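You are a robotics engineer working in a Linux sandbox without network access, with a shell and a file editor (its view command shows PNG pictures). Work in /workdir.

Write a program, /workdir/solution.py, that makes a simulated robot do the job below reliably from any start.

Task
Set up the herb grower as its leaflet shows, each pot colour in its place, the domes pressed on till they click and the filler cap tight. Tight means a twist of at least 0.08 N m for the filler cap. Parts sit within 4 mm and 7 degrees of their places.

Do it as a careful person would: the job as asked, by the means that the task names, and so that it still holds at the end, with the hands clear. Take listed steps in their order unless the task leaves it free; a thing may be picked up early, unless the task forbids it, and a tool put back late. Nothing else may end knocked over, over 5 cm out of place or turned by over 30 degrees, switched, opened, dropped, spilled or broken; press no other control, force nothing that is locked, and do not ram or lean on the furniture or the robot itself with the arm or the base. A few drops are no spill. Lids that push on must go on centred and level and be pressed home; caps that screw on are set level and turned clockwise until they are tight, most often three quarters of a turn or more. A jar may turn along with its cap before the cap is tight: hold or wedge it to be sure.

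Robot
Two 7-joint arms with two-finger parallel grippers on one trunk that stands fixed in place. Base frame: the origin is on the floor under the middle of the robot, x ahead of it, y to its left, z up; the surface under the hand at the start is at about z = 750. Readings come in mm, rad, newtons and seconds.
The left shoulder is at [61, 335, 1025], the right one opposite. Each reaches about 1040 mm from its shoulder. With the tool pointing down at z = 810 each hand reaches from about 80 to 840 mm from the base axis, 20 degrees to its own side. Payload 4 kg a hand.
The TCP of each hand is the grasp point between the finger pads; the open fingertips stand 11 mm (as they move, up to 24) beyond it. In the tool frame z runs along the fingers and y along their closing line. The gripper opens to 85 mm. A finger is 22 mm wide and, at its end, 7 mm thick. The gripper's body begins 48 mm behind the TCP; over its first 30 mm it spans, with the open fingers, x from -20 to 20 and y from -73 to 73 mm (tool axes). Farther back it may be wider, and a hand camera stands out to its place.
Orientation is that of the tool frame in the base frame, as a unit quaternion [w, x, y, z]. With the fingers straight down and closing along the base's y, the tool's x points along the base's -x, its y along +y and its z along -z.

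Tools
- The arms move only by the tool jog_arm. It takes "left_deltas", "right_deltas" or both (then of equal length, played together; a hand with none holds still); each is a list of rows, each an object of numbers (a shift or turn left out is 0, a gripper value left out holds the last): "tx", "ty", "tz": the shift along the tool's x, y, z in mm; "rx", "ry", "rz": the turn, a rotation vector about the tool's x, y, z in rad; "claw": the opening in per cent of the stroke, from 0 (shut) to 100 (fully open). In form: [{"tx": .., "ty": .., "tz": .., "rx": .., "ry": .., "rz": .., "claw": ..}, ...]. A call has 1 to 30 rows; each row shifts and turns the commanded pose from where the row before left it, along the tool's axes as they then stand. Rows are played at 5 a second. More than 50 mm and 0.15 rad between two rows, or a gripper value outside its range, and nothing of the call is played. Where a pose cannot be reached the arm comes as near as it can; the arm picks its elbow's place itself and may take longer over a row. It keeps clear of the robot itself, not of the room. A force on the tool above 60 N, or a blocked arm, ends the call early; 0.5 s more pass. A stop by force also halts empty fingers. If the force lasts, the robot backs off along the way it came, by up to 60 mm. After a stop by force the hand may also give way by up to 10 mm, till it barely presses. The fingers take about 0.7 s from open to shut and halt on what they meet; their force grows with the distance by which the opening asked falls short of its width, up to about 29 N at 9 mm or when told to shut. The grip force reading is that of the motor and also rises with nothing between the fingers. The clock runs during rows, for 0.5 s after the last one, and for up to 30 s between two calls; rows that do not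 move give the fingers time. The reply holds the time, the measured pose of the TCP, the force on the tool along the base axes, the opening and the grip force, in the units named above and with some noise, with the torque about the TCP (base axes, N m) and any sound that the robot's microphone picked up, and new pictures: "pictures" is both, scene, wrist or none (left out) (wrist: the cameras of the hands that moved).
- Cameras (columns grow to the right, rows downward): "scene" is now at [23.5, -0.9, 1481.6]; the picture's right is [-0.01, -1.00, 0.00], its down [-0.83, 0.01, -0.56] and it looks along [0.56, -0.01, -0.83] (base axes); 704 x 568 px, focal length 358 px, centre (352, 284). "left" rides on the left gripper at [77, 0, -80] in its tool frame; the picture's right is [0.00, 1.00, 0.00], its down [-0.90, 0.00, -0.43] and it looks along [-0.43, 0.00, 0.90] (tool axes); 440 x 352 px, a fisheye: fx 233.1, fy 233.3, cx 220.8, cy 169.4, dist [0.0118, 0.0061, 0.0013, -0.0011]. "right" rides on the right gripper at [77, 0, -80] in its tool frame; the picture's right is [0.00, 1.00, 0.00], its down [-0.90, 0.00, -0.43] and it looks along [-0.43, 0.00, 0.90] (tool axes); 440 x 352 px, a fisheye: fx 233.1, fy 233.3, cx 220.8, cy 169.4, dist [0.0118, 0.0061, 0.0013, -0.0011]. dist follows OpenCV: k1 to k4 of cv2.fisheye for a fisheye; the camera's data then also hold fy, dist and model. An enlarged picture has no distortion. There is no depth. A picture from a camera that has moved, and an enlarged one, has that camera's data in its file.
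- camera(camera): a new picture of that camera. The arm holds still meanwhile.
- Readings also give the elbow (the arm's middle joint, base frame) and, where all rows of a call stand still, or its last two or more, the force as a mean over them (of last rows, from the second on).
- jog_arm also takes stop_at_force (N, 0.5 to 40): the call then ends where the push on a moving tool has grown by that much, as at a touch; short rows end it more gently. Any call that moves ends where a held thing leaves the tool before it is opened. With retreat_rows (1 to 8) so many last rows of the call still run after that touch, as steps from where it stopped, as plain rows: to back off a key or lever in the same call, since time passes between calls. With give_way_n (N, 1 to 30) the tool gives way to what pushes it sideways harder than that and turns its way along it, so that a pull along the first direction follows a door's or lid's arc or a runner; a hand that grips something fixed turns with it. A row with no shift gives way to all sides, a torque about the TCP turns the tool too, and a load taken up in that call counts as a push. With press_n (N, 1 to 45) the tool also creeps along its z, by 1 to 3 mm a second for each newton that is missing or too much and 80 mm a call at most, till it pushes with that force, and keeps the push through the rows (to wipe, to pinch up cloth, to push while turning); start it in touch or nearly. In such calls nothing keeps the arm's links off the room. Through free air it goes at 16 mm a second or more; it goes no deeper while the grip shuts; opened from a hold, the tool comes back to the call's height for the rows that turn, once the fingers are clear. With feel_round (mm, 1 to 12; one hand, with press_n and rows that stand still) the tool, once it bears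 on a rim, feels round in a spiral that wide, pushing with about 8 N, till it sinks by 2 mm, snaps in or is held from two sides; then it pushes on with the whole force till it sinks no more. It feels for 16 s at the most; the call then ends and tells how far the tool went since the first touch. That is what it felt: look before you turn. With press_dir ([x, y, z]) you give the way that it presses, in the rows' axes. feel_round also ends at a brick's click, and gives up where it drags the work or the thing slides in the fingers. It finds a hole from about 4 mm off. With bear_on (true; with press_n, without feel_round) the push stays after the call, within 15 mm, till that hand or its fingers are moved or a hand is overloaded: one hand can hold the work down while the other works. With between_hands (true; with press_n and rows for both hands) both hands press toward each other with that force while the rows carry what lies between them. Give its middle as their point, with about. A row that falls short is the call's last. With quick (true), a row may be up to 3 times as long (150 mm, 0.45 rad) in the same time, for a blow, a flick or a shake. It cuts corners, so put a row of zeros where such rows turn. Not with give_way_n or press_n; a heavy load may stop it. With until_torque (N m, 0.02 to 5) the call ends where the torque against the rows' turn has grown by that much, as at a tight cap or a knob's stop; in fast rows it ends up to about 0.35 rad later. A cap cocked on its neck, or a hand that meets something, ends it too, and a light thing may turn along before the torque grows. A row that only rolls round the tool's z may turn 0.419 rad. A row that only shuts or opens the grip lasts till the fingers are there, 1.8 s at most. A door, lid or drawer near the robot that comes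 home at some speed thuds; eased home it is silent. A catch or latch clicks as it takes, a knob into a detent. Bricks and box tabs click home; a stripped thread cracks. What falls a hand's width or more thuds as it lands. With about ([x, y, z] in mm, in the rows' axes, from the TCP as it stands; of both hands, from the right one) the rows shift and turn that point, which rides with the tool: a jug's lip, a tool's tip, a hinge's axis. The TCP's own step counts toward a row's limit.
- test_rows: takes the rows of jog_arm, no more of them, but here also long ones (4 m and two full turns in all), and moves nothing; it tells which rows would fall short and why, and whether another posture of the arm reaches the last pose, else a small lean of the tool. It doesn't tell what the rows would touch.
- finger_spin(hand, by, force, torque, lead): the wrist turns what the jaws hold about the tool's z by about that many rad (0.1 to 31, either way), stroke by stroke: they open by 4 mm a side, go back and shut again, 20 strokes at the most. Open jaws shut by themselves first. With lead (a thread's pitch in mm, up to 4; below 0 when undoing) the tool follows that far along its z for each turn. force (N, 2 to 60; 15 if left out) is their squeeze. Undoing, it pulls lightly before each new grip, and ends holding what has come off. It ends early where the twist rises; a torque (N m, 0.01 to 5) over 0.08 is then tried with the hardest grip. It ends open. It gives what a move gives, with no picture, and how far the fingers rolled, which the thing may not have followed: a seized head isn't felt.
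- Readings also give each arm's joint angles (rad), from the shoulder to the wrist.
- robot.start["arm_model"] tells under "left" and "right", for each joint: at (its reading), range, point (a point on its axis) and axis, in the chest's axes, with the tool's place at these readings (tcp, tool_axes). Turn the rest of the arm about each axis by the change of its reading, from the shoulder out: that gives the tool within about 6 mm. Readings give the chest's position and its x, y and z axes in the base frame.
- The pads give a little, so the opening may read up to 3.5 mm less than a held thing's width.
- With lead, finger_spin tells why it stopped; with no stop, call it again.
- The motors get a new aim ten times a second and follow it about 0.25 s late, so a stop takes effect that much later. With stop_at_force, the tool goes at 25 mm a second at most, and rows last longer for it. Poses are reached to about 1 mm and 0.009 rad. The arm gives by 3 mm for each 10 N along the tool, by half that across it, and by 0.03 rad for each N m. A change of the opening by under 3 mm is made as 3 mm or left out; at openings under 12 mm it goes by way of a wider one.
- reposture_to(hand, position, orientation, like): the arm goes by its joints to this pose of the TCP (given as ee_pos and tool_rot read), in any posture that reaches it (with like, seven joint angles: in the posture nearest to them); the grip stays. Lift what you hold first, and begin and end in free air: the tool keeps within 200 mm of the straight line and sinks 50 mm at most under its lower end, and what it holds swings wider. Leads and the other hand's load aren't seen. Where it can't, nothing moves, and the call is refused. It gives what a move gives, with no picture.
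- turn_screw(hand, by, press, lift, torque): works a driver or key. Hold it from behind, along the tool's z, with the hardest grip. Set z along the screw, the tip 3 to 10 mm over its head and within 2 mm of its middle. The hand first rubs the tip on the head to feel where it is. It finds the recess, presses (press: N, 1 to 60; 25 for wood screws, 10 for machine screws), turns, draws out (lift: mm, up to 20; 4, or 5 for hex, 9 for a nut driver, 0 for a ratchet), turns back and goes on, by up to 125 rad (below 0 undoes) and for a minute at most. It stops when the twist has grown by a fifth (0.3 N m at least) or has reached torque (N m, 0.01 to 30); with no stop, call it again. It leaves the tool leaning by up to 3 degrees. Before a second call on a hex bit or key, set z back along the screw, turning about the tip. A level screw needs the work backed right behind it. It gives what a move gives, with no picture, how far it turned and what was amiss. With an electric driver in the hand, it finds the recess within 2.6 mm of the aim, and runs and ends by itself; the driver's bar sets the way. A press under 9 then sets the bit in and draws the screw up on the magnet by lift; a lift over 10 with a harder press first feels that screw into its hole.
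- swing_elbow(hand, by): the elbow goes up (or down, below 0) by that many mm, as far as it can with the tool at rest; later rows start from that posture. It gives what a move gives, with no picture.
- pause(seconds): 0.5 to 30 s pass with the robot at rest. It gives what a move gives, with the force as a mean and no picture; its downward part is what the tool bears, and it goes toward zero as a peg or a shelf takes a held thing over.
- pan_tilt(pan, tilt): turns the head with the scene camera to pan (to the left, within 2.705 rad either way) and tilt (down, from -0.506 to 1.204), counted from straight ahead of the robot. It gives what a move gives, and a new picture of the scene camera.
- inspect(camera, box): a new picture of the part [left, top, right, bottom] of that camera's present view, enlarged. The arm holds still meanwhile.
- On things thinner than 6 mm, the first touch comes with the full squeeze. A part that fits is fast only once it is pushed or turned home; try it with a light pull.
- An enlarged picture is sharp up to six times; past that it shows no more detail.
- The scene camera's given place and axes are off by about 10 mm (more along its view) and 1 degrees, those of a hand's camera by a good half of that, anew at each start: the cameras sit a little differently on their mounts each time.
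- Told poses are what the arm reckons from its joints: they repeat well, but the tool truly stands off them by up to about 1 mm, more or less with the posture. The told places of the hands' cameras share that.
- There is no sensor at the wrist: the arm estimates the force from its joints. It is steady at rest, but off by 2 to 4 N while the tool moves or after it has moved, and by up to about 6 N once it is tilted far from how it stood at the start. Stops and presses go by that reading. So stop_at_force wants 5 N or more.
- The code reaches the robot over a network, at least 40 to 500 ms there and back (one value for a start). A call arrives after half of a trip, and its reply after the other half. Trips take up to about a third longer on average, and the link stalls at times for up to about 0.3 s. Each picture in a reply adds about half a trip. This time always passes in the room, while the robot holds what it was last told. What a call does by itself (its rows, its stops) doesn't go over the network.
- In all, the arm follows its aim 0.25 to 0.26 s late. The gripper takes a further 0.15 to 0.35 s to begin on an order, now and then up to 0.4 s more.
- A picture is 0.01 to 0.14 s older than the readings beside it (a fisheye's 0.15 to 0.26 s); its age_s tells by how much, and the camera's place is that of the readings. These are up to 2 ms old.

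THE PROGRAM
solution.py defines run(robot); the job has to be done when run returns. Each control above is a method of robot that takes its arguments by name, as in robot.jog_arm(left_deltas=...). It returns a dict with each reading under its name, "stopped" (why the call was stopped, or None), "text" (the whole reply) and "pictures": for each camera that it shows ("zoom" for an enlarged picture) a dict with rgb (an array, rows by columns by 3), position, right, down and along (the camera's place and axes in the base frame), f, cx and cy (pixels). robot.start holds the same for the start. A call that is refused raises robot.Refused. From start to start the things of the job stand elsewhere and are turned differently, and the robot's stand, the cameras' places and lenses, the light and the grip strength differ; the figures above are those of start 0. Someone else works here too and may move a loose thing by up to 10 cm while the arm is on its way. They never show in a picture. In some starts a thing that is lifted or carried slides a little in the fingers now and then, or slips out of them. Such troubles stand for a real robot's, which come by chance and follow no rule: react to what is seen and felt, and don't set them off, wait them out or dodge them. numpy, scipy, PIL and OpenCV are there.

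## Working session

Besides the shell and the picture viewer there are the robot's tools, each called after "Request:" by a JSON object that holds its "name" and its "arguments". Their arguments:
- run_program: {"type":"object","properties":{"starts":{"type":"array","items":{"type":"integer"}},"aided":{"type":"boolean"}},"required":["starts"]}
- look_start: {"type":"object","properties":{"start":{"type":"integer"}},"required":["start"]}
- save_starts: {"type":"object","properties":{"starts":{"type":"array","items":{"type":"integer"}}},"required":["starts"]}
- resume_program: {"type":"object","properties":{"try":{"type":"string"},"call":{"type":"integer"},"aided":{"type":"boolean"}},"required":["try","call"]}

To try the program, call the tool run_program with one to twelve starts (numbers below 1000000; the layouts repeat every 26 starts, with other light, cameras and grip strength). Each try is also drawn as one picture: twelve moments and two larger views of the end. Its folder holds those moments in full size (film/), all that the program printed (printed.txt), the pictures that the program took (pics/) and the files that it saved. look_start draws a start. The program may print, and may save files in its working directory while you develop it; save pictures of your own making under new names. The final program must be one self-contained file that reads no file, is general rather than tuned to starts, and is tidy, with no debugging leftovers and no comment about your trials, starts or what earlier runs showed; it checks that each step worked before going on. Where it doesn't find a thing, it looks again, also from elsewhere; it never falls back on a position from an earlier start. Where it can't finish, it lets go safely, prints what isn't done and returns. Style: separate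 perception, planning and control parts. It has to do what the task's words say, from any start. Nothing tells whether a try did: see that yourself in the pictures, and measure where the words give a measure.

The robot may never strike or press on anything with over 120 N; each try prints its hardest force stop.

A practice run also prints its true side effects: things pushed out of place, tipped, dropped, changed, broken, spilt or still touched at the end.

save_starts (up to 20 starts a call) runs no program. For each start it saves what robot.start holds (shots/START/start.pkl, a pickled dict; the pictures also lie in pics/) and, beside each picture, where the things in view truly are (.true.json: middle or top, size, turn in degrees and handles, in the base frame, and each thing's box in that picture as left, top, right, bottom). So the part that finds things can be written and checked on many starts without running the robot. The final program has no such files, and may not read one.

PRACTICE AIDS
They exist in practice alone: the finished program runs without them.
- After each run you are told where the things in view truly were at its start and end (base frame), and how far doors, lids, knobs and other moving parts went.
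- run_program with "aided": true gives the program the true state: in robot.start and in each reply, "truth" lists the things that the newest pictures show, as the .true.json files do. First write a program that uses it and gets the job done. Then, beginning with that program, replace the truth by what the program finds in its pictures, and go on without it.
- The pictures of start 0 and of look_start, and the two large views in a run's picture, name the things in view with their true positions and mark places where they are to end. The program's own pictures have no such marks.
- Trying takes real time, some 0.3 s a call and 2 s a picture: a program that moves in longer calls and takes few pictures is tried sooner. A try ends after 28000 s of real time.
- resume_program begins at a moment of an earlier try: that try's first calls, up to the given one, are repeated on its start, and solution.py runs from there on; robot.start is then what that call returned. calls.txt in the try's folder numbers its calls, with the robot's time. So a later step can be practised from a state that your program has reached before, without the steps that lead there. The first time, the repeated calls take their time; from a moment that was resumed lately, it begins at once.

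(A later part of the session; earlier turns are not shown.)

View /workdir/runs/036_start150/film.png

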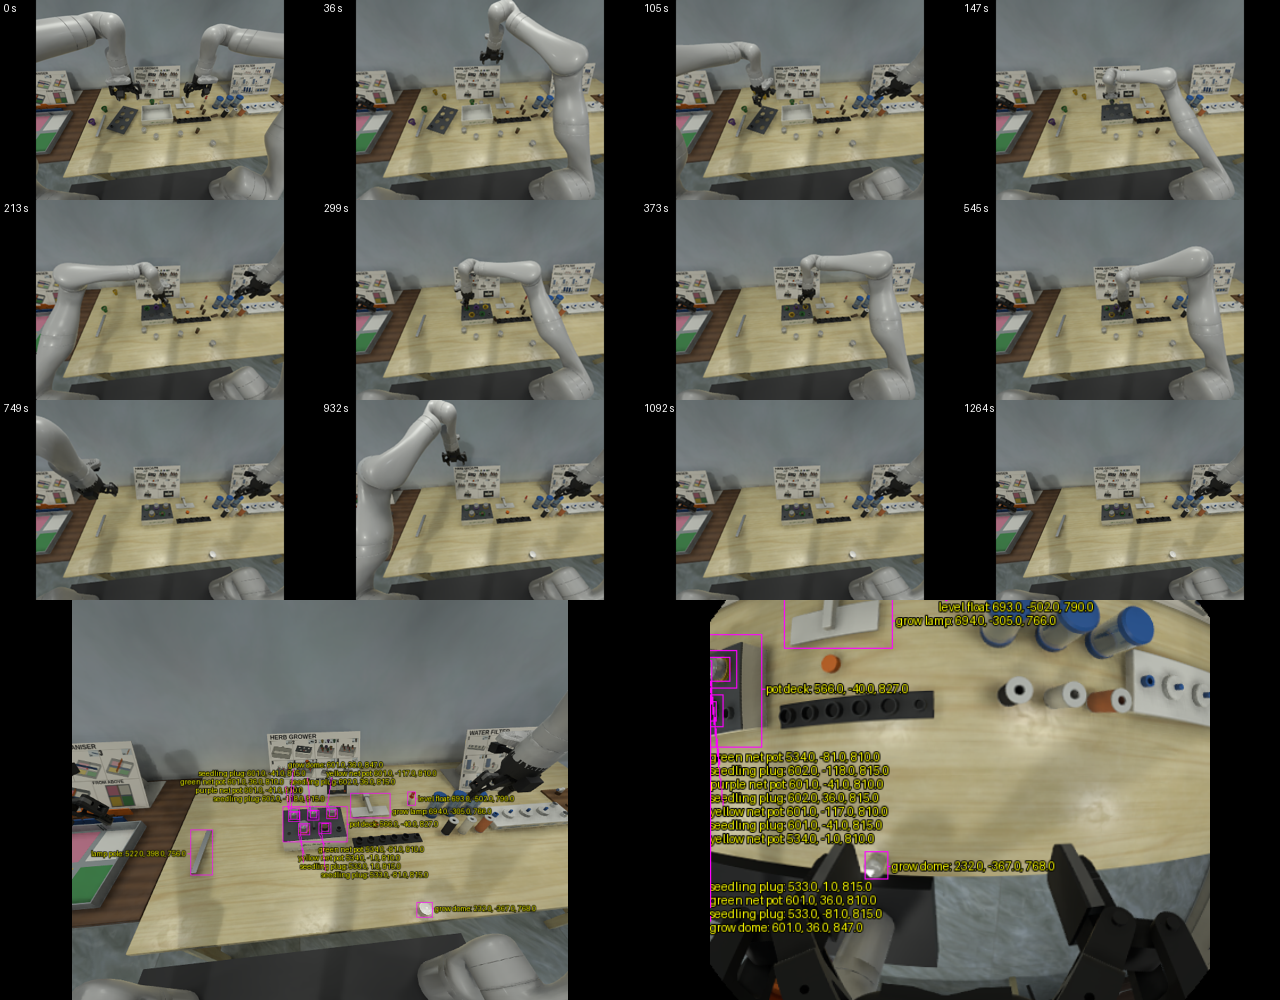

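```bash
cd /workdir && cat dev/p5_job.py
```

```text
# ======================================================================================
# The job
# ======================================================================================

def around(point, radius):
    return point + radius * np.vstack([np.eye(3), -np.eye(3)])


class Job:
    def __init__(self, robot):
        self.hands = {hand.side: hand for hand in (Hand(robot, 'left'), Hand(robot, 'right'))}
        self.bench = None
        self.seats = leaflet()
        self.failed = []                        # the plans for the present step that came to nothing
        self.grower_found = False               # whether the grower has been looked for anew in this step
        self.fell_at = {}                       # for each kind, where a part of it last left the fingers

    # ---- Getting about ---------------------------------------------------------------------

    @staticmethod
    def home(hand):
        return Pose((420, 520 * hand.side, 1080), pointing(0, 10 * DEG))

    def route(self, hand, goal, gap):
        points = hand.points(max(hand.gap, gap or 0))
        if self.bench is None:
            return [goal]
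        low = bool(hand.kind) and self.bench.accounts_for_all(hand.kind)
        return plan_route(hand.side, hand.pose, goal, points, Relief(self.bench), low)

    def go(self, hand, goal, gap=None):
        """Takes a hand to a pose over whatever is in the way, with the other hand parked."""
        other = self.hands[-hand.side]
        if not other.parked:
            self.park(other)
        self._travel(hand, goal, gap)

    def _travel(self, hand, goal, gap):
        route = self.route(hand, goal, gap)
        if not hand.reaches(route):
            self.unwind(hand, goal)
            route = self.route(hand, goal, gap)
            if not hand.reaches(route):
                raise OutOfReach(f'the {hand.name} arm does not reach {goal.p.round()}')
        hand.follow(route, gap)

    def unwind(self, hand, toward):
        """Gives an arm a fresh posture, high over the near part of the table, for going on toward a pose."""
        route = self.route(hand, Pose((min(hand.pose.p[0], 540), hand.pose.p[1], 1060), hand.pose.R), None)
        while len(route) > 1 and not hand.reaches(route):
            route = route[:len(route) // 2]
        hand.follow(route)
        goal = Pose((480, np.clip(toward.p[1], *sorted((50 * hand.side, 520 * hand.side))), 1080), toward.R)
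        hand.reposture(goal if strain(hand.side, goal) < 2 else self.home(hand))

    def park(self, hand):
        self._travel(hand, self.home(hand), None)
        if abs(hand.joints - posture(hand.side, hand.pose)[0]).max() > 1.2:
            hand.reposture(self.home(hand))
        hand.parked = True

    # ---- Looking ---------------------------------------------------------------------------

    def sweep(self, hand, shift=0):
        """Views from above of one hand's half of the table."""
        views = []
        for x, y in ((430, 440), (720, 440), (720, 150), (430, 150)):
            self.go(hand, Pose((x, (y + shift) * hand.side, 1150), pointing(0, 25 * DEG)), STROKE)
            views.append(hand.look(half=125))
        return views

    def circle(self, hand, tank, turned=0):
        """Views of the tank from three sides."""
        views, middle = [], tank.pose((0, 0, TANK_RIM))
        for yaw, tilt, distance in ((-75, 5, 230), (-10, 40, 210), (60, 10, 230)):
            R = pointing((yaw + turned) * hand.side * DEG, tilt * DEG)
            try:
                self.go(hand, viewpoint(R, middle, distance))
                views.append(hand.look(half=150))
            except OutOfReach:
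                views.append(self.look_at(hand, middle, R, distance, 150, views))
        return views

    def survey(self):
        """Finds the tank, learns on it how the hand cameras sit, and maps the table."""
        for hand in self.hands.values():
            hand.reposture(self.home(hand))
            hand.parked = True
        for shift, turned in ((0, 0), (-70, 25), (50, -20)):
            overhead = []
            for hand in self.hands.values():
                views = self.sweep(hand, shift)
                hand.camera.learn_wood(views)
                overhead += views
            tank = find_tank(overhead)
            if tank:
                self.bench = Bench(tank)
                close = [view for side in (-1, 1) for view in self.circle(self.hands[side], tank, turned)]
                cameras = [view.camera for view in calibrate(overhead + close, tank)]
                if all(cameras.count(hand.camera) >= 3 for hand in self.hands.values()):
                    self.bench.notice(overhead)
                    self.bench.carve(overhead)
                    self.seats[0].part = tank
                    return
        raise Trouble('the tank cannot be made out')

    def look_at(self, hand, point, R, distance, half=120, taken=()):
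        """A view of a point from about this far, with the hand in about this orientation."""
        pose = plan_view(hand.side, point, R, distance, self.bench, taken)
        if pose is None:
            raise OutOfReach(f'the {hand.name} hand cannot get to see {point.round()}')
        self.go(hand, pose, STROKE)
        return hand.look(half=half)

    def study(self, thing, views=(), hand=None):
        """A part as views from three sides show it, some of them at hand; None if it isn't there."""
        hand, views = hand or self.hands[1 if thing.middle[1] > self.bench.tank.middle[1] else -1], list(views)
        distance, half = (180, 100) if thing.kind.is_round else (130 + thing.kind.size, 135)
        while len(views) < 3:
            views.append(self.look_at(hand, thing.middle, hand.pose.R if views else pointing(0), distance, half, views))
        return self.bench.study(views, thing)

    def search(self, kind):
        """Looks over the deck and the whole table again, from new places, until a part of this kind shows plainly."""
        if self.search_askew(self.hands[1 if self.bench.tank.middle[1] > 0 else -1], kind):
            return
        for shift in (60, -70):
            for hand in self.hands.values():
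                self.bench.notice(self.sweep(hand, shift))
            if self.bench.sure_parts(kind):
                return
        if not self.bench.parts(kind):
            raise Trouble(f'no {kind.name} is in sight')

    def search_askew(self, hand, kind):
        """Looks from three sides for a part that lies on the deck, or leans where it has fallen; gives it, or None."""
        if not kind.is_round:
            place = self.fell_at.get(kind, self.bench.tank.middle)
            return self.study(Thing(kind, Pose(place + Z * 40 - kind.middle)))
        views = []
        for _ in range(3):
            views.append(self.look_at(hand, self.bench.built[1].middle, pointing(0, 20 * DEG), 280, 135, views))
            self.bench.track_grower(views[-1])
        self.bench.notice(views)
        thing = self.bench.spot_on_deck(views, kind)
        return thing and self.study(thing, hand=hand)

    def find_grower(self, hand):
        """Looks for the grower from high above where it was."""
        for yaw, tilt in ((0, 15), (-60, 5), (60, 5)):
            view = self.look_at(hand, self.bench.tank.pose((0, 0, TANK_RIM)), pointing(yaw * DEG, tilt * DEG), 350, 135)
            if self.bench.track_grower(view, far=True):
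                self.grower_found = True
                return
        raise Trouble('the grower cannot be made out')

    # ---- Taking a part ---------------------------------------------------------------------

    def choose(self, seat, put_down_before):
        """A loose part for a seat, and a plan for it.

        If none seems to offer a grasp, they get a closer look; if that doesn't help, a part beside them is chosen.
        """
        if not self.bench.parts(seat.kind):
            self.search(seat.kind)
        parts = sorted(self.bench.parts(seat.kind), key=lambda part: length(part.middle - seat.pose.p))
        sure = [part for part in parts if part in self.bench.sure_parts(seat.kind)]
        doubtful = [part for part in parts if part not in sure]
        cramped = None
        for thing in chain(sure, map(self.study, doubtful + sure)):
            plan = thing and plan_part(thing, seat, self.bench, put_down_before, self.failed)
            if plan and plan.cost < CRAMPED:
                return thing, plan
            cramped = (thing, plan) if plan else cramped
        if cramped:
            return cramped
        for thing in self.bench.neighbours(seat.kind):
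            plan = plan_part(thing, seat, self.bench, put_down_before, self.failed)
            if plan:
                print(f'A {thing.kind.name} is in the way of the {seat.kind.name}.')
                return thing, plan
        raise Trouble(f'no grasp on a {seat.kind.name} is free')

    def is_plain(self, view, part):
        """Whether one view is enough to go by: it shows the part well, and as parts stand that haven't fallen."""
        if self.failed or part.kind in self.fell_at:
            return False
        if part.score < SURE or share_shown(view, part, self.bench.built) < 0.7:
            return False
        return not part.kind.is_round or part.upright and fit_resting([view], part, 3.0, self.bench.built)[1] > 0.8

    def confirm(self, hand, thing, R):
        """A part as it shows from close by; if it is gone, None, and a wider look is taken."""
        view = self.look_at(hand, thing.middle, R, 150 + thing.kind.size * 0.8)
        self.bench.notice([view])
        part = next((part for part in self.bench.loose
                     if part.kind is thing.kind and length(part.middle - thing.middle) < 20), None)
        if part and not self.is_plain(view, part):
            part = self.study(part, [view], hand)
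        if not part:
            self.bench.doubts.append(thing)
            self.bench.notice([self.look_at(hand, thing.middle, R, 330)])
        return part

    def take(self, seat, put_down_before):
        """Picks up a part for a seat; gives the hand and its plan."""
        for _ in range(8):
            thing, plan = self.choose(seat, put_down_before)
            hand = self.hands[plan.side]
            try:
                thing = self.confirm(hand, thing, plan.pick.R)
                closer = thing and plan_part(thing, seat, self.bench, put_down_before, self.failed, (hand.side,))
                plan = closer or plan
                if closer and self.grasp(hand, thing, plan):
                    return hand, plan
            except OutOfReach as trouble:
                print(f'Trying another way: {trouble}.')
            self.failed.append(plan)
        raise Trouble(f'no {seat.kind.name} could be picked up')

    def is_still_there(self, hand, thing):
        """Whether a part is where it is taken to be, as seen from just above it."""
        view = hand.look(thing.pose(thing.kind.skin * 1.15))
        pose, quality = fit_resting([view], thing, 3.0, self.bench.things(but=thing))
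        return quality > (0.42 if thing.kind.is_round else 0.33) and length(pose(thing.kind.middle) - thing.middle) < 4.5

    def grasp(self, hand, thing, plan):
        """Comes down over a part and grips it; tells whether that worked."""
        points = hand_skin(plan.gap, plan.grip.width)
        over = plan.pick.shifted(Z * (thing.top + 14 - plan.pick(points)[:, 2].min()))
        start = plan_approach(hand.side, over, points, Relief(self.bench))
        self.go(hand, start, plan.gap)
        if length(start.p - over.p) > 0 and hand.feel_to(over):
            print(f'Something is in the way to the {thing.kind.name}.')
            hand.follow([Pose((*hand.pose.p[:2], start.p[2]), start.R), start])
            return False
        if not self.is_still_there(hand, thing):
            print(f'The {thing.kind.name} is not where it was.')
            return False
        low_enough = plan.pick.p[2] + 3
        if not hand.feel_to(plan.pick, expected=low_enough) or hand.pose.p[2] < low_enough:
            if hand.grasp(thing, plan.grip):
                self.bench.loose.remove(thing)
                return True
            hand.set_gap(plan.gap)
        print(f'The fingers missed the {thing.kind.name}.')
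        hand.rise(50)
        return False

    def put_down(self, hand, pose, drop=0.0):
        """Sets the held part down to lie in this pose, letting go of it this far above."""
        goal = pose @ hand.hold.inverse()
        self.go(hand, goal.shifted(Z * (drop + 15)))
        hand.feel_to(goal.shifted(Z * (drop or -8)), 2.5, expected=goal.p[2] + 2)
        self.bench.loose.append(Thing(hand.kind, hand.load.pose.shifted(Z * (goal.p[2] - hand.pose.p[2]))))
        hand.release()
        hand.rise(40)

    # ---- Mounting it -----------------------------------------------------------------------

    @staticmethod
    def check_hold(hand, view):
        """Measures how the part sits between the fingers; tells whether it has slid far."""
        before = hand.load
        known = view, before, hand.grip, hand.pose.R @ hand.axes, hand.gap
        pose, quality = fit_held(*known)
        slid, quality_if_slid = fit_held(*known, slid=True)
        if quality_if_slid > (0.7 if quality < 0.45 else max(0.92, quality + 0.1)):
            pose, quality = slid, quality_if_slid
        if quality > 0.35:
            hand.hold = hand.pose.inverse() @ pose
        return length(hand.load.pose.p - before.pose.p) > 6

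    def find_mouth(self, hand, view, seat):
        """Brings a seat's place up to date with a view from above it; tells whether the view agrees that it is there."""
        carrier = seat.carrier
        covers = [hand.load] + [thing for thing in self.bench.built[2:] if thing is not carrier and thing.kind is not PLUG]
        yaws = np.arange(-1, 1.1, 0.5) * DEG if seat.kind is DECK else (0.0,)
        mouth = Thing(seat.mouth, carrier.pose)
        pose, quality = seek(view, mouth, 4, 0.5, yaws, covers)
        there = quality > 0.6 or not seat.kind.is_round and self.bench.shows_grower(view, covers)
        if there and quality > 0.45:
            self.bench.move_grower(carrier.pose, pose)
        return there or share_shown(view, mouth, covers) < 0.1

    def aim(self, hand, seat, symmetry):
        """From above the seat, measures how the part sits in the hand and where the seat is; gives the tool's goal."""
        for _ in range(3):
            seated = Thing(seat.kind, seat.pose @ symmetry)
            goal = seated.pose @ hand.hold.inverse()
            self.go(hand, hover_pose(goal, seated, seat, hand.points(hand.gap), Relief(self.bench)))
            load = hand.load
            view = hand.look(np.vstack([load.pose(load.kind.skin), around(seat.pose.p + Z * seat.entry, 32)]))
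            if not self.check_hold(hand, view):
                break
        if not self.find_mouth(hand, view, seat) and not self.grower_found:
            raise Trouble(f'the place for the {seat.kind.name} is not where it was')
        return seat.pose @ symmetry @ hand.hold.inverse()

    @staticmethod
    def lower(hand, seat, goal, drop, feel_round):
        """Lowers the part into its seat and presses it home if it needs that; tells whether it went in."""
        end, mouth = goal.shifted(Z * (drop + seat.thread)), goal.shifted(Z * seat.entry)
        deep_enough = end.p[2] + max(4 if seat.kind is DOME else 2.5, 0.4 * (seat.entry - drop - 20))
        hand.follow([Pose((*goal.p[:2], hand.pose.p[2]), goal.R), mouth.shifted(Z * 7)])
        if not hand.feel_to(mouth.shifted(-Z * 4), 2.0, expected=np.inf if seat.push else deep_enough):
            hand.feel_to(end.shifted(-Z * (0 if drop else 5)), expected=deep_enough)
        if seat.push or hand.pose.p[2] > deep_enough:
            hand.press(min(seat.push or 6, 12))
        if hand.pose.p[2] < end.p[2] - 14:
            raise Trouble(f'nothing is there to take the {seat.kind.name}')
        if feel_round and hand.pose.p[2] > deep_enough and 'snap' not in hand.sounds:
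            hand.press(max(seat.push, 8), feel_round=3)
        if seat.kind is DOME and 'snap' not in hand.sounds and hand.pose.p[2] < deep_enough:
            hand.press(seat.push)
        if 'snap' in hand.sounds or hand.pose.p[2] < deep_enough:
            hand.relax()
            return True
        hand.rise(max(5.0, mouth.p[2] + 7 - hand.pose.p[2]))
        return False

    def insert(self, hand, seat, plan):
        """Brings the part into its seat; where it meets the rim, it is tried again farther and farther round about."""
        for radius in (0, 0, 1.5, 3):
            goal = self.aim(hand, seat, plan.symmetry)
            if any(self.lower(hand, seat, goal.shifted(offset), plan.drop, seat.kind.is_round and not radius)
                   for offset in offsets(goal, radius)):
                return
        raise Trouble(f'the {seat.kind.name} does not go in')

    def press_on(self, hand, seat):
        """Presses on the top of a dome that sits in its pot, with the fingers shut; tells whether it clicks."""
        top = seat.pose.p + Z * (seat.kind.height + tip_reach(0))
        R = min((pointing(yaw * DEG) for yaw in range(0, 360, 30)), key=lambda R: strain(hand.side, Pose(top, R)))
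        self.go(hand, Pose(top + Z * 30, R), 0)
        hand.feel_to(Pose(top, R), 2.5, expected=top[2] + 12)
        hand.press(seat.push)
        hand.relax()
        hand.rise(30)
        return 'snap' in hand.sounds

    @staticmethod
    def tighten(hand, seat):
        """Screws the cap down; tells whether the twist rose, and rose again at once on a second try."""
        height = (seat.pose @ hand.hold.inverse()).p[2]
        for _ in range(4):
            rolled, stopped = hand.screw(16, CAP_TORQUE)
            if hand.pose.p[2] > height + 4:
                hand.feel_to(Pose((*hand.pose.p[:2], height + 1), hand.pose.R), 2.5)
            elif stopped and rolled < 0.8:
                return True
        return False

    def check_seated(self, hand, seat):
        """Looks at a seat; gives the pose of the part there (None if none shows), and whether it sits as it should."""
        kind, views = seat.kind, []
        covers = self.bench.things()
        top = seat.pose(kind.middle) + Z * (kind.height / 2 - 5)
        for R in (hand.pose.R, pointing(bearing(hand.pose.R[:, 0]) + np.pi / 2, 50 * DEG)):
            views.append(self.look_at(hand, top, R, 130 + kind.size * 0.6, 110))
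            self.bench.track_grower(views[-1], [Thing(kind, seat.pose)])
            thing = Thing(kind.seated, seat.pose)
            pose, quality = fit(views, thing, (2.5, 2.5, 3, 0.03, 0.03, 0.02), 5.0, covers=covers)
            off = pose(kind.middle) - thing.middle
            there = shows_in_seat(views[-1], seat, pose, quality)
            if there and off[2] < 3 and length(off[:2]) < 8 and angle_between(pose.R[:, 2], Z) < 6 * DEG:
                if kind is POLE:
                    return fit(views, thing, (0.2, 0.2, 0, 0.02, 0.02, 0.01), 3.0, pivot=seat.pose.p, covers=covers)[0], True
                return seat.pose, True
        return pose if there else None, False

    def finish(self, hand, seat):
        """Makes fast the part that the hand has brought into its seat, and books it as mounted if it is.

        It has to be seen there, unless it was felt to go home.
        """
        if seat.kind is CAP:
            fast = self.tighten(hand, seat)
            hand.rise(45)
        else:
            hand.release()
            hand.rise(45)
            fast = seat.kind is not DOME or 'snap' in hand.sounds or self.press_on(hand, seat)
        pose, sits = self.check_seated(hand, seat)
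        if pose or seat.push:
            self.book(seat, pose or seat.pose, fast and (sits or not pose))

    def book(self, seat, pose, mounted):
        thing = Thing(seat.kind, pose)
        (self.bench.built if mounted else self.bench.loose).append(thing)
        seat.part = thing if mounted else None

    def is_occupied(self, hand, seat):
        """Whether a part has got into a seat unawares; it is made fast and booked, or else noted as loose."""
        pose, sits = self.check_seated(hand, seat)
        if sits and seat.kind is DOME and 'snap' not in hand.sounds:
            self.press_on(hand, seat)
            pose, sits = self.check_seated(hand, seat)
        if pose:
            self.book(seat, pose, sits and seat.kind is not CAP)
        return pose is not None

    def find_fallen(self, hand, kind):
        """Looks for a part that has left the fingers: in the open seats near by, on the table, and lying askew."""
        place = self.fell_at[kind] = (hand.pose @ hand.hold)(kind.middle) * (1, 1, 0) + Z * TABLE
        R = hand.pose.R
        hand.rise(40)
        seats = [seat for seat in self.seats if seat.kind is kind and not seat.part and seat.carrier]
        if any(length((place - seat.pose.p)[:2]) < 60 + kind.size / 2 and self.is_occupied(hand, seat) for seat in seats):
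            return
        known = [part.middle for part in self.bench.parts(kind)]
        self.bench.notice([self.look_at(hand, place, R, 330)])
        if all(any(length(part.middle - middle) < 20 for middle in known) for part in self.bench.sure_parts(kind)):
            self.search_askew(hand, kind)

    def attempt(self, seat, put_down_before):
        """One go at bringing a part to its seat; tells whether it was only put down on the way."""
        hand, plan = self.take(seat, put_down_before)
        kind, hand.sounds = hand.kind, ''
        try:
            try:
                if kind is CAP and length(plan.origin.p - seat.pose.p) < 12:
                    hand.unscrew()
                if plan.seat is not seat:
                    self.put_down(hand, plan.seat.pose @ plan.symmetry, plan.drop)
                    return kind is seat.kind
                self.insert(hand, seat, plan)
            except Trouble as trouble:
                if not hand.kind:
                    raise
                print(f'Putting the {kind.name} back: {trouble}.')
                self.failed.append(plan)
                self.put_down(hand, plan.origin)
                self.find_grower(hand)
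                if seat.kind.is_round:
                    self.is_occupied(hand, seat)
                return False
        except Slipped as trouble:
            print(f'Looking again: {trouble}.')
            self.find_fallen(hand, kind)
            return False
        self.finish(hand, seat)
        return False

    def mount(self, seat):
        """Tries until a part is in this seat."""
        self.failed, self.grower_found = [], False
        put_down_before, restarts = False, 0
        for _ in range(12):
            try:
                put_down_before = self.attempt(seat, put_down_before)
            except Trouble as trouble:
                restarts += 1
                if restarts > 3:
                    raise
                print(f'Starting this step anew: {trouble}.')
                self.clear_hands()
                self.search(seat.kind)
            if seat.part:
                print(f'The {seat.kind.name} is in place.')
                return
        raise Trouble(f'the {seat.kind.name} could not be mounted')

    def clear_hands(self):
        """Sets down whatever a hand holds, and takes both hands out of the way as far as they will go."""
        for hand in self.hands.values():
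            try:
                if hand.kind:
                    self.lay_aside(hand)
                if not hand.parked:
                    self.park(hand)
            except Trouble as trouble:
                print(f'The {hand.name} hand could not be cleared: {trouble}.')

    def lay_aside(self, hand):
        """Sets the held part on a free spot of the table as it hangs in the hand, or else on what is right under it."""
        load = hand.load
        spots = free_spots(load, load.pose.R, Relief(self.bench), self.bench.tank.middle[1])
        for pose in [pose for pose in spots if strain(hand.side, pose @ hand.hold.inverse()) < 2][:3]:
            with suppress(OutOfReach):
                self.put_down(hand, pose)
                return
        hand.feel_to(hand.pose.shifted(Z * (TABLE - 8 - hand.load.bottom)))
        self.bench.loose.append(hand.load)
        hand.release()
        hand.rise(40)

    def build(self):
        if not self.bench:
            self.survey()
        for seat in self.seats:
            if not seat.part:
                self.mount(seat)


def run(robot):
    job = Job(robot)
    try:
        job.build()
    except Trouble as trouble:
        print(f'Giving up: {trouble}.')
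    finally:
        job.clear_hands()
        missing = [seat.kind.name for seat in job.seats[1:] if not seat.part]
        print('Not in place: ' + ', '.join(missing) + '.' if missing else 'The herb grower is set up.')
```

```bash
cd /workdir && cat dev/p0*.py dev/p1*.py | head -520; ls dev; cat mk.sh
```

```text
"""Sets up the herb grower as its leaflet shows.

The parts of this file, in order: geometry, the kit, perception, planning, control, the job.
Lengths are in mm and angles in rad; the base frame has x ahead, y to the left and z up.
"""
import copy
from contextlib import suppress
from functools import lru_cache
from itertools import chain

import cv2
import numpy as np
from scipy.spatial import ConvexHull
from scipy.spatial.transform import Rotation

# ======================================================================================
# Geometry
# ======================================================================================

X, Y, Z = np.eye(3)
DEG = np.pi / 180


def turn(vector):
    """The rotation matrix of a rotation vector."""
    return cv2.Rodrigues(np.asarray(vector, float))[0]


def turn_vector(matrix):
    return Rotation.from_matrix(matrix).as_rotvec()


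def unit(vector):
    return vector / (np.linalg.norm(vector, axis=-1, keepdims=True) + 1e-12)


def length(vector):
    return float(np.linalg.norm(vector))


def wrap(angle):
    return (angle + np.pi) % (2 * np.pi) - np.pi


def ramp(value, low, high):
    """0 at `low`, 1 at `high` and beyond; `high` may be the smaller one."""
    return np.clip((value - low) / (high - low), 0, 1)


def bearing(vector):
    return float(np.arctan2(vector[1], vector[0]))


def angle_between(a, b):
    return float(np.arctan2(length(np.cross(a, b)), a @ b))


def turn_onto(a, b):
    """The least rotation that takes direction a to direction b."""
    return turn(unit(np.cross(a, b)) * angle_between(a, b))


class Pose:
    """A rigid transform; `@` chains poses and calling it moves points."""

    def __init__(self, p=(0, 0, 0), R=np.eye(3)):
        self.p = np.array(p, float)
        self.R = np.array(R, float)

    def __matmul__(self, other):
        return Pose(self.R @ other.p + self.p, self.R @ other.R)

    def __call__(self, points):
        return np.asarray(points, float) @ self.R.T + self.p

    def inverse(self):
        return Pose(-self.R.T @ self.p, self.R.T)

    def shifted(self, by):
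        return Pose(self.p + by, self.R)

    def moved(self, twist, pivot):
        """Shifted by twist[:3] and turned by twist[3:] about the point `pivot`."""
        R = turn(twist[3:])
        return Pose(R @ (self.p - pivot) + pivot + twist[:3], R @ self.R)


def flat_pose(x, y, z, yaw=0.0):
    return Pose((x, y, z), turn(Z * yaw))


def box(xs, ys, zs):
    """The corners of a box."""
    return np.array([(x, y, z) for x in xs for y in ys for z in zs], float)


def plate(xs, ys, z):
    return box(xs, ys, (z,))


def lathe(profile, at=(0, 0), sides=48):
    """The vertices of a round convex solid from its (radius, height) pairs."""
    a = np.arange(sides) * 2 * np.pi / sides
    return np.vstack([np.c_[at[0] + r * np.cos(a), at[1] + r * np.sin(a), np.full(sides, float(z))]
                      for r, z in profile])


def faces(solid):
    """The planes (outward normal, offset) that bound a convex solid."""
    return np.unique(ConvexHull(solid).equations.round(5), axis=0)


def skin(solids, spacing):
    """Points all over the surface of some convex solids."""
    points = []
    for solid in solids:
        for corners in solid[ConvexHull(solid).simplices]:
            n = int(np.ceil(1.5 * np.linalg.norm(corners - np.roll(corners, 1, 0), axis=1).max() / spacing))
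            points.append(np.array([(i, j, n - i - j) for i in range(n + 1) for j in range(n + 1 - i)]) @ corners / n)
    points = np.vstack(list(solids) + points)
    return points[np.unique(np.round(points / spacing), axis=0, return_index=True)[1]]


# ======================================================================================
# The kit: the shapes of its parts, and their places as the leaflet shows them
# ======================================================================================

TABLE = 750.0


class Grip:
    """Where a part may be held, in the part's own frame."""

    def __init__(self, point, width, depth, axis=None, firm=True, least=None):
        self.point = np.array(point, float)     # midway between the pads
        self.width = width
        self.least = least or 0.82 * width      # the narrowest opening that still means that the part is held
        self.depth = depth                      # how far below the point the fingers reach
        self.axis = axis                        # the closing line; None for any line across a round part
        self.firm = firm                        # whether the part can be pushed home by it


class Kind:
    """A kind of part. Its frame has z up and the origin under the part as it stands when mounted."""

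    def __init__(self, name, colour, solids, count=1, marks=None, holes=(), rings=(), grips=(), spare_grips=(),
                 rests=None, is_round=False, shading=None, alike=(), crown=None, sides=None):
        self.name, self.colour, self.count = name, colour, count
        self.solids = solids                    # convex pieces that make up its body
        self.marks = marks or solids            # convex pieces whose outline shows in pictures
        self.holes = holes                      # pairs of the upper and lower edge of each hole
        self.rings = rings                      # circles round it that show from close by
        self.crown = crown                      # the piece that alone has its colour while it stands on end
        self.sides = sides                      # faces of which only the uppermost shows, in place of the marks
        self.grips = grips
        self.spare_grips = spare_grips          # for a part that lies where the usual ones don't get at it
        self.is_round = is_round
        self.shading = shading                  # its marks' edges: +1 lighter, -1 darker, 0 either, None by colour
        self.rests = rests or [np.eye(3)]       # the attitudes in which it can lie, the likeliest first
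        self.points = np.vstack(solids)
        self.middle = (self.points.min(0) + self.points.max(0)) / 2
        self.size = float(np.ptp(self.points, axis=0).max())
        self.height = float(np.ptp(self.points[:, 2]))
        self.faces = [faces(solid) for solid in solids]
        self.skin = skin(solids, 8)
        if is_round:
            alike = [Z * yaw for yaw in np.arange(15, 360, 15) * DEG]
        self.held = self.seated = self          # the features to know it by in the hand, and in its seat
        self.symmetries = [Pose()] + [Pose().moved(np.r_[0, 0, 0, vector], self.middle) for vector in alike]

    def marks_at(self, pose):
        return [max(self.sides, key=lambda side: side.mean(0) @ pose.R[2])] if self.sides else self.marks

    def patches(self, pose):
        """The convex pieces that show in its colour when it is in this pose, in the base frame."""
        on_end = self.crown is not None and abs(pose.R[2, 2]) > 0.9
        return [pose(piece) for piece in ([self.crown] if on_end else self.marks_at(pose))]

    def showing(self, marks=(), holes=(), rings=(), shading=0, colour=None):
        """This kind with other features to know it by."""
        kind = copy.copy(self)
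        kind.marks, kind.holes, kind.rings, kind.shading = list(marks), holes, rings, shading
        kind.colour, kind.sides = colour or self.colour, None
        return kind

    def squeezed(self, line, share):
        """This round kind as it looks while a grip along a line leaves it a share of its width."""
        across = np.cross(line, Z)
        squeeze = np.eye(3) + (1 - share) * (0.1 * np.outer(across, across) - np.outer(line, line))
        return self.showing([mark @ squeeze for mark in self.marks], rings=[ring @ squeeze for ring in self.rings],
                            shading=self.shading)


def lying(rise):
    """The attitude of a round part on its side, its top end raised by this angle."""
    return turn(Y * (np.pi / 2 - rise))


POT_SHOULDER, POT_STEP, POT_TOP, POT_FLOOR = 39.5, 43.8, 51.0, 3.3


def pot_kind(colour, count):
    solids = [lathe([(13, 0), (18, POT_SHOULDER)]), lathe([(22.3, POT_SHOULDER), (22.3, 50), (21.3, POT_TOP)])]
    return Kind(colour + ' pot', colour, solids, count, grips=[Grip((0, 0, 45.5), 44.6, 10.5)],
                spare_grips=[Grip((0, 0, 47), 44.6, 6), Grip((0, 0, 9), 28.3, 7), Grip((0, 0, 25.5), POT_TOP, 17, Z)],
                rests=[np.eye(3), lying(12.7 * DEG), turn(Y * np.pi)], is_round=True)


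POTS = {'green': pot_kind('green', 2), 'yellow': pot_kind('yellow', 2), 'purple': pot_kind('purple', 1)}
PLUG = Kind('plug', 'brown', [lathe([(9.8, 0), (12.5, 54)])], 5, grips=[Grip((0, 0, 48), 24.5, 11)],
            spare_grips=[Grip((0, 0, z), 19.8 + z / 11, 9) for z in (3, 14, 30, 54)] + [Grip((0, 0, 28), 56, 9, Z)],
            rests=[np.eye(3), lying(2.9 * DEG)], is_round=True)
DOME_CROWN = [(19, 31), (17, 34), (11, 36.3), (0, 37)]
DOME = Kind('dome', 'clear', [lathe([(18.6, 0), (19, 1)] + DOME_CROWN)], 5, crown=lathe(DOME_CROWN),
            rings=[lathe([(19, z)]) for z in (9.4, 11.3, 30.3)],
            grips=[Grip((0, 0, 19), 38, 8.5)], rests=[np.eye(3), lying(0), turn(Y * np.pi)], is_round=True,
            spare_grips=[Grip((0, 0, 26), 38, 5, firm=False), Grip((0, 0, 18.5), 37, 17, Z)])
CAP = Kind('filler cap', 'orange', [lathe([(15, 0), (15, 14)])], grips=[Grip((0, 0, 8), 30, 4.5)],
           spare_grips=[Grip((0, 0, 7), 14, 9, Z, firm=False)], rests=[np.eye(3), lying(0), turn(Y * np.pi)], is_round=True)
CAP_HOLLOW = CAP.showing(holes=[(lathe([(11.5, 0)]),) * 2])
CAP_PITCH, CAP_TORQUE = 2.8, 0.16
FLOAT_COLLAR = 50.0
FLOAT_HEAD = [lathe([(10.5, FLOAT_COLLAR), (10.5, 53.3)]), lathe([(7.5, 53.3), (7.5, 78), (5.5, 80)])]
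FLOAT = Kind('level float', 'red', [lathe([(6, 0), (6, FLOAT_COLLAR)])] + FLOAT_HEAD, marks=FLOAT_HEAD,
             grips=[Grip((0, 0, 67), 15, 11)], spare_grips=[Grip((0, 0, 28), 12, 5)],
             rests=[np.eye(3), lying(5 * DEG)], is_round=True)
POLE_LENGTH = 190.0
POLE = Kind('lamp pole', 'grey', [box((-6, 6), (-10, 10), (0, POLE_LENGTH))], shading=+1,
            rests=[lying(0), turn(X * np.pi / 2) @ lying(0)], alike=np.eye(3) * np.pi,
            sides=[box(xs, ys, (0, POLE_LENGTH)) for sign in (-1, 1)
                   for xs, ys in (((6 * sign,), (-10, 10)), ((-6, 6), (10 * sign,)))],
            grips=[Grip((0, 0, z), width, depth, axis, firm=z != 95)
                   for width, depth, axis in ((20, 5, Y), (12, 8, X)) for z in (150, 40, 95)])
LAMP_SOCKET = 30.0
LAMP_BLOCKS = [((-111.5, -56.8), (-84.7, 84.7), (0, 8)), ((-99.5, -10.3), (-8.8, 8.8), (8, 25)),
               ((-10.3, 10.3), (-14.2, 14.2), (2, 31.8))]
LAMP = Kind('lamp', 'grey', [box(*block) for block in LAMP_BLOCKS], shading=+1,
            marks=[plate(xs, ys, zs[1]) for xs, ys, zs in LAMP_BLOCKS],
            grips=[Grip((0, 0, 20), 28.4, 13, Y), Grip((-66, 0, 18), 17.6, 8.5, Y, firm=False),
                   Grip((-84, 30, 4), 54.7, 3, X, firm=False), Grip((-84, -30, 4), 54.7, 3, X, firm=False)])

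# The deck's frame is the tank's but for its height: x runs to the back, where the socket is, and y to the left.
DECK_LIP, DECK_TOP, NECK_TOP = 8.0, 12.5, 25.5
POT_PLACES = [('green', (34.5, 75)), ('purple', (34.5, 0)), ('yellow', (34.5, -75)),
              ('yellow', (-32, 40)), ('green', (-32, -40))]
FLOAT_PLACE, CAP_PLACE = (-44, 96), (-44, -95.5)
DECK_HOLES = [(18.3, place) for _, place in POT_PLACES] + [(6.8, FLOAT_PLACE)]
DECK_PLATE = box((-75, 75), (-120, 120), (DECK_LIP, DECK_TOP))
DECK = Kind('pot deck', 'dark', [DECK_PLATE, box((-71, 71), (-116, 116), (0, DECK_LIP)),
                                 box((-35, -5), (-5, 5), (DECK_TOP, 31)),
                                 lathe([(11, DECK_TOP), (11, NECK_TOP)], CAP_PLACE)], shading=-1,
            marks=[DECK_PLATE], grips=[Grip((-20, 0, 23), 10, 8.5, Y)], spare_grips=[Grip((-20, 0, 24), 10, 6, Y)],
            holes=[(lathe([(r, DECK_TOP)], at), lathe([(r, DECK_LIP)], at)) for r, at in DECK_HOLES])
TANK_RIM, SOCKET_X, SOCKET_FLOOR = 69.5, 84.7, 29.7
TANK = Kind('tank', 'grey', [box((-75, 75), (-120, 120), (0, TANK_RIM)), box((75, 94), (-13.6, 13.6), (0, TANK_RIM))],
            marks=[plate((-75, 75), (-120, 120), TANK_RIM), plate((75.4, 94), (-13.6, 13.6), TANK_RIM)], shading=+1,
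            holes=[(plate((-71.5, 71.5), (-116.5, 116.5), TANK_RIM),) * 2,
                   (plate((SOCKET_X - 6.4, SOCKET_X + 6.4), (-10.3, 10.3), TANK_RIM),) * 2])
RACK_PLATE = 5.0
RACK = Kind('rack', 'dark', [box((-21.5, 21.5), (-142, 142), (0, RACK_PLATE))] +
            [lathe([(14, RACK_PLATE), (14, 18)], (0, y), 12) for y in (122, 72, 22, -28, -78)] +
            [lathe([(10, RACK_PLATE), (10, 25)], (0, -126), 12)],
            marks=[box((-21.5, 21.5), (-142, 142), (0, RACK_PLATE))], shading=-1)

DECK.seated = DECK.showing([box((-75.2, 75.2), (-120.2, 120.2), (DECK_LIP, DECK_TOP))], shading=-1)
DECK.held = DECK.showing(DECK.seated.marks, DECK.holes, shading=-1)
PLUG.seated = PLUG.showing([lathe([(12.5, 54)])], shading=None, colour='peat')
FLOAT.held = FLOAT.seated = FLOAT.showing(FLOAT.solids)
POLE.held = POLE.showing([box((-6, 6), (-9.75, 9.75), (0, POLE_LENGTH))])
POLE.seated = POLE.showing(POLE.solids + [plate((-6, 6), (-10, 10), POLE_LENGTH)])
LAMP.held = LAMP.seated = LAMP.showing(LAMP.marks)

KINDS = [RACK, DECK, LAMP, POLE, *POTS.values(), PLUG, CAP, FLOAT, DOME]


class Thing:
    """One part, where it is believed to be."""

    def __init__(self, kind, pose, score=1.0):
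        self.kind, self.pose, self.score = kind, pose, score

    @property
    def middle(self):
        return self.pose(self.kind.middle)

    @property
    def upright(self):
        return self.pose.R[2, 2] > 0.95

    @property
    def slant(self):
        """The turn by which a flat part leans, as when one end of it rests on something."""
        up = max((self.pose.R @ rest[2] for rest in self.kind.rests), key=lambda axis: abs(axis[2]))
        return np.zeros(3) if self.kind.is_round or abs(up[2]) < 0.7 else turn_vector(turn_onto(Z, up * np.sign(up[2])))

    @property
    def leans(self):
        return length(self.slant) > 2 * DEG

    @property
    def bottom(self):
        return self.pose(self.kind.points)[:, 2].min()

    @property
    def top(self):
        return self.pose(self.kind.points)[:, 2].max()

    @property
    def colour(self):
        """The colour that it shows: a clear part looks grey over the dark deck."""
        return 'grey' if self.kind is DOME and self.middle[2] > TABLE + TANK_RIM else self.kind.colour

    def solids(self):
        return [self.pose(solid) for solid in self.kind.solids]

    def depth_of(self, points):
        """How deep each point lies inside this part; below zero outside it."""
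        local = self.pose.inverse()(points)
        return np.max([-(local @ planes[:, :3].T + planes[:, 3]).max(-1) for planes in self.kind.faces], axis=0)

    def hides(self, eye, points):
        """Which points lie behind this part as seen from `eye`."""
        hidden = np.zeros(len(points), bool)
        inverse = self.pose.inverse()
        eye, rays = inverse(eye), (points - eye) @ self.pose.R
        for planes in self.kind.faces:
            outside, rate = planes[:, :3] @ eye + planes[:, 3] - 0.3, rays @ planes[:, :3].T
            crossing = -outside / np.where(rate == 0, 1e-9, rate)
            enters, leaves = np.where(rate < 0, crossing, 0).max(1), np.where(rate >= 0, crossing, 0.995).min(1)
            hidden |= enters < leaves
        return hidden


def solids_of(things, above=-np.inf):
    """The convex pieces of some things, or only those that reach above a height."""
    return [solid for thing in things for solid in thing.solids() if solid[:, 2].max() > above]


def resting(kind, attitude, yaw, xy, floor):
    """The pose of a part that rests on a level floor with its middle over xy."""
    R = turn(Z * yaw) @ attitude
    middle = R @ kind.middle
    return Pose((xy[0] - middle[0], xy[1] - middle[1], floor - (kind.points @ R[2]).min()), R)


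class Seat:
    """Where a part is to go: its pose on the part in another seat, and how it goes in."""

    def __init__(self, kind, base, offset, mouth=None, entry=0.0, drop=0.0, push=0.0, thread=0.0):
        self.kind, self.base, self.offset = kind, base, offset
        self.mouth = mouth                      # the features of the carrier to aim by
        self.entry = entry                      # how far above its seat the part can first touch something
        self.drop = drop                        # from how far above its seat it may be left to slide home
        self.push = push                        # the force that it is pressed home with
        self.thread = thread                    # how much of the way it has to be screwed
        self.part = None                        # the part in it, once that is mounted

    @property
    def carrier(self):
        return self.base and self.base.part

    @property
    def pose(self):
        return self.carrier.pose @ self.offset if self.base else self.offset

    @property
    def mouth_corners(self):
        return self.carrier.pose(np.vstack(self.mouth.marks + [upper for upper, _ in self.mouth.holes]))


def leaflet():
    """The seats of the grower in the order of the leaflet's steps; the first is the tank's."""
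    *pot_holes, float_hole = (DECK.showing(holes=[hole]) for hole in DECK.holes)
    bore = lathe([(8.4, NECK_TOP)], CAP_PLACE)
    neck = DECK.showing([lathe([(10.9, NECK_TOP)], CAP_PLACE)], [(bore, bore)])
    socket = TANK.showing([DECK.seated.marks[0] + Z * (TANK_RIM - DECK_LIP), TANK.marks[1]], TANK.holes[1:])
    pole_top = POLE.showing([plate((-5.6, 5.6), (-9.6, 9.6), POLE_LENGTH)])

    tank = Seat(TANK, None, Pose())
    deck = Seat(DECK, tank, Pose((0, 0, TANK_RIM - DECK_LIP)), TANK, DECK_LIP)
    pots = [Seat(POTS[colour], deck, Pose((*place, DECK_TOP - POT_SHOULDER)), hole, POT_SHOULDER, drop=14)
            for (colour, place), hole in zip(POT_PLACES, pot_holes)]
    rims = [pot.kind.showing(pot.kind.marks[1:], shading=None) for pot in pots]
    plugs = [Seat(PLUG, pot, Pose((0, 0, POT_FLOOR)), rim, POT_TOP - POT_FLOOR, drop=22) for pot, rim in zip(pots, rims)]
    domes = [Seat(DOME, pot, Pose((0, 0, POT_STEP)), rim, 16, push=28) for pot, rim in zip(pots, rims)]
    cap = Seat(CAP, deck, Pose((*CAP_PLACE, NECK_TOP - 11)), neck, 11, push=10, thread=5.5)
    level = Seat(FLOAT, deck, Pose((*FLOAT_PLACE, DECK_TOP - FLOAT_COLLAR)), float_hole, FLOAT_COLLAR, drop=14)
    pole = Seat(POLE, tank, Pose((SOCKET_X, 0, SOCKET_FLOOR)), socket, TANK_RIM - SOCKET_FLOOR, push=12)
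    lamp = Seat(LAMP, pole, Pose((0, 0, POLE_LENGTH - LAMP_SOCKET)), pole_top, LAMP_SOCKET - 2, push=10)
    return [tank, deck, *pots, *plugs, *domes, cap, level, pole, lamp]


# ---- The hand, in the tool frame -------------------------------------------------------

STROKE = 85.0
CAMERA = Pose((77, 0, -80), np.array([[0, -0.9032, -0.4293], [1, 0, 0], [0, -0.4293, 0.9032]]))
HAND_BODY = [lathe([(36, -76), (46, -135), (47, -310)], sides=16), box((-64, -35), (-22, 22), (-128, -68)),
             box((35, 104), (-17, 17), (-114, -72)), box((35, 84), (-50, 50), (-168, -122))]


def tip_reach(gap):
    """How far the fingertips stand beyond the TCP at this opening; they swing on links."""
    return float(np.sqrt(57.15 ** 2 - (gap / 2 - 5.2) ** 2) - 32.8)


def finger_solids(gap, tip=None):
    half, tip = gap / 2, tip_reach(gap) if tip is None else tip
    finger = np.vstack([plate((-11, 11), (half, half + 7), tip), plate((-11, 11), (half, half + 13), tip - 36)])
    link = np.vstack([plate((-14, 14), (half, half + 16), tip - 36), plate((-20, 20), (half - 4, half + 31), tip - 50),
                      plate((-20, 20), (0, max(half + 31, 50)), -78)])
    return [finger, finger * (1, -1, 1), link, link * (1, -1, 1), box((-20, 20), (-38, 38), (-78, -48))]


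@lru_cache(maxsize=None)
def hand_skin(gap, width):
    """Points on the hand, its body padded, its fingers this far apart and as far out as when they hold that width."""
    solids = finger_solids(gap, tip_reach(width))
    body = [solid + 7 * np.sign(solid - solid.mean(0)) for solid in HAND_BODY]
    return np.vstack([skin(solids[:2], 4), skin(solids[2:], 9), skin(body, 14)])
dims.py
e1.py
e2.py
e3.py
e4.py
e5.py
e6.py
hooks.py
lib0.py
load.py
p0_geometry.py
p1_kit.py
p2_perception.py
p3_planning.py
p4_control.py
p5_job.py
sub.py
x_drop.py
x_fall.py
#!/bin/sh
# usage: mk.sh [final | extra.py]
cd /workdir
if [ "$1" = final ]; then cat dev/p[0-9]_*.py > solution.py; else cat dev/p[0-9]_*.py dev/hooks.py $1 > solution.py; fi
python3 -c "import ast;ast.parse(open('solution.py').read())" && wc -l solution.py
```

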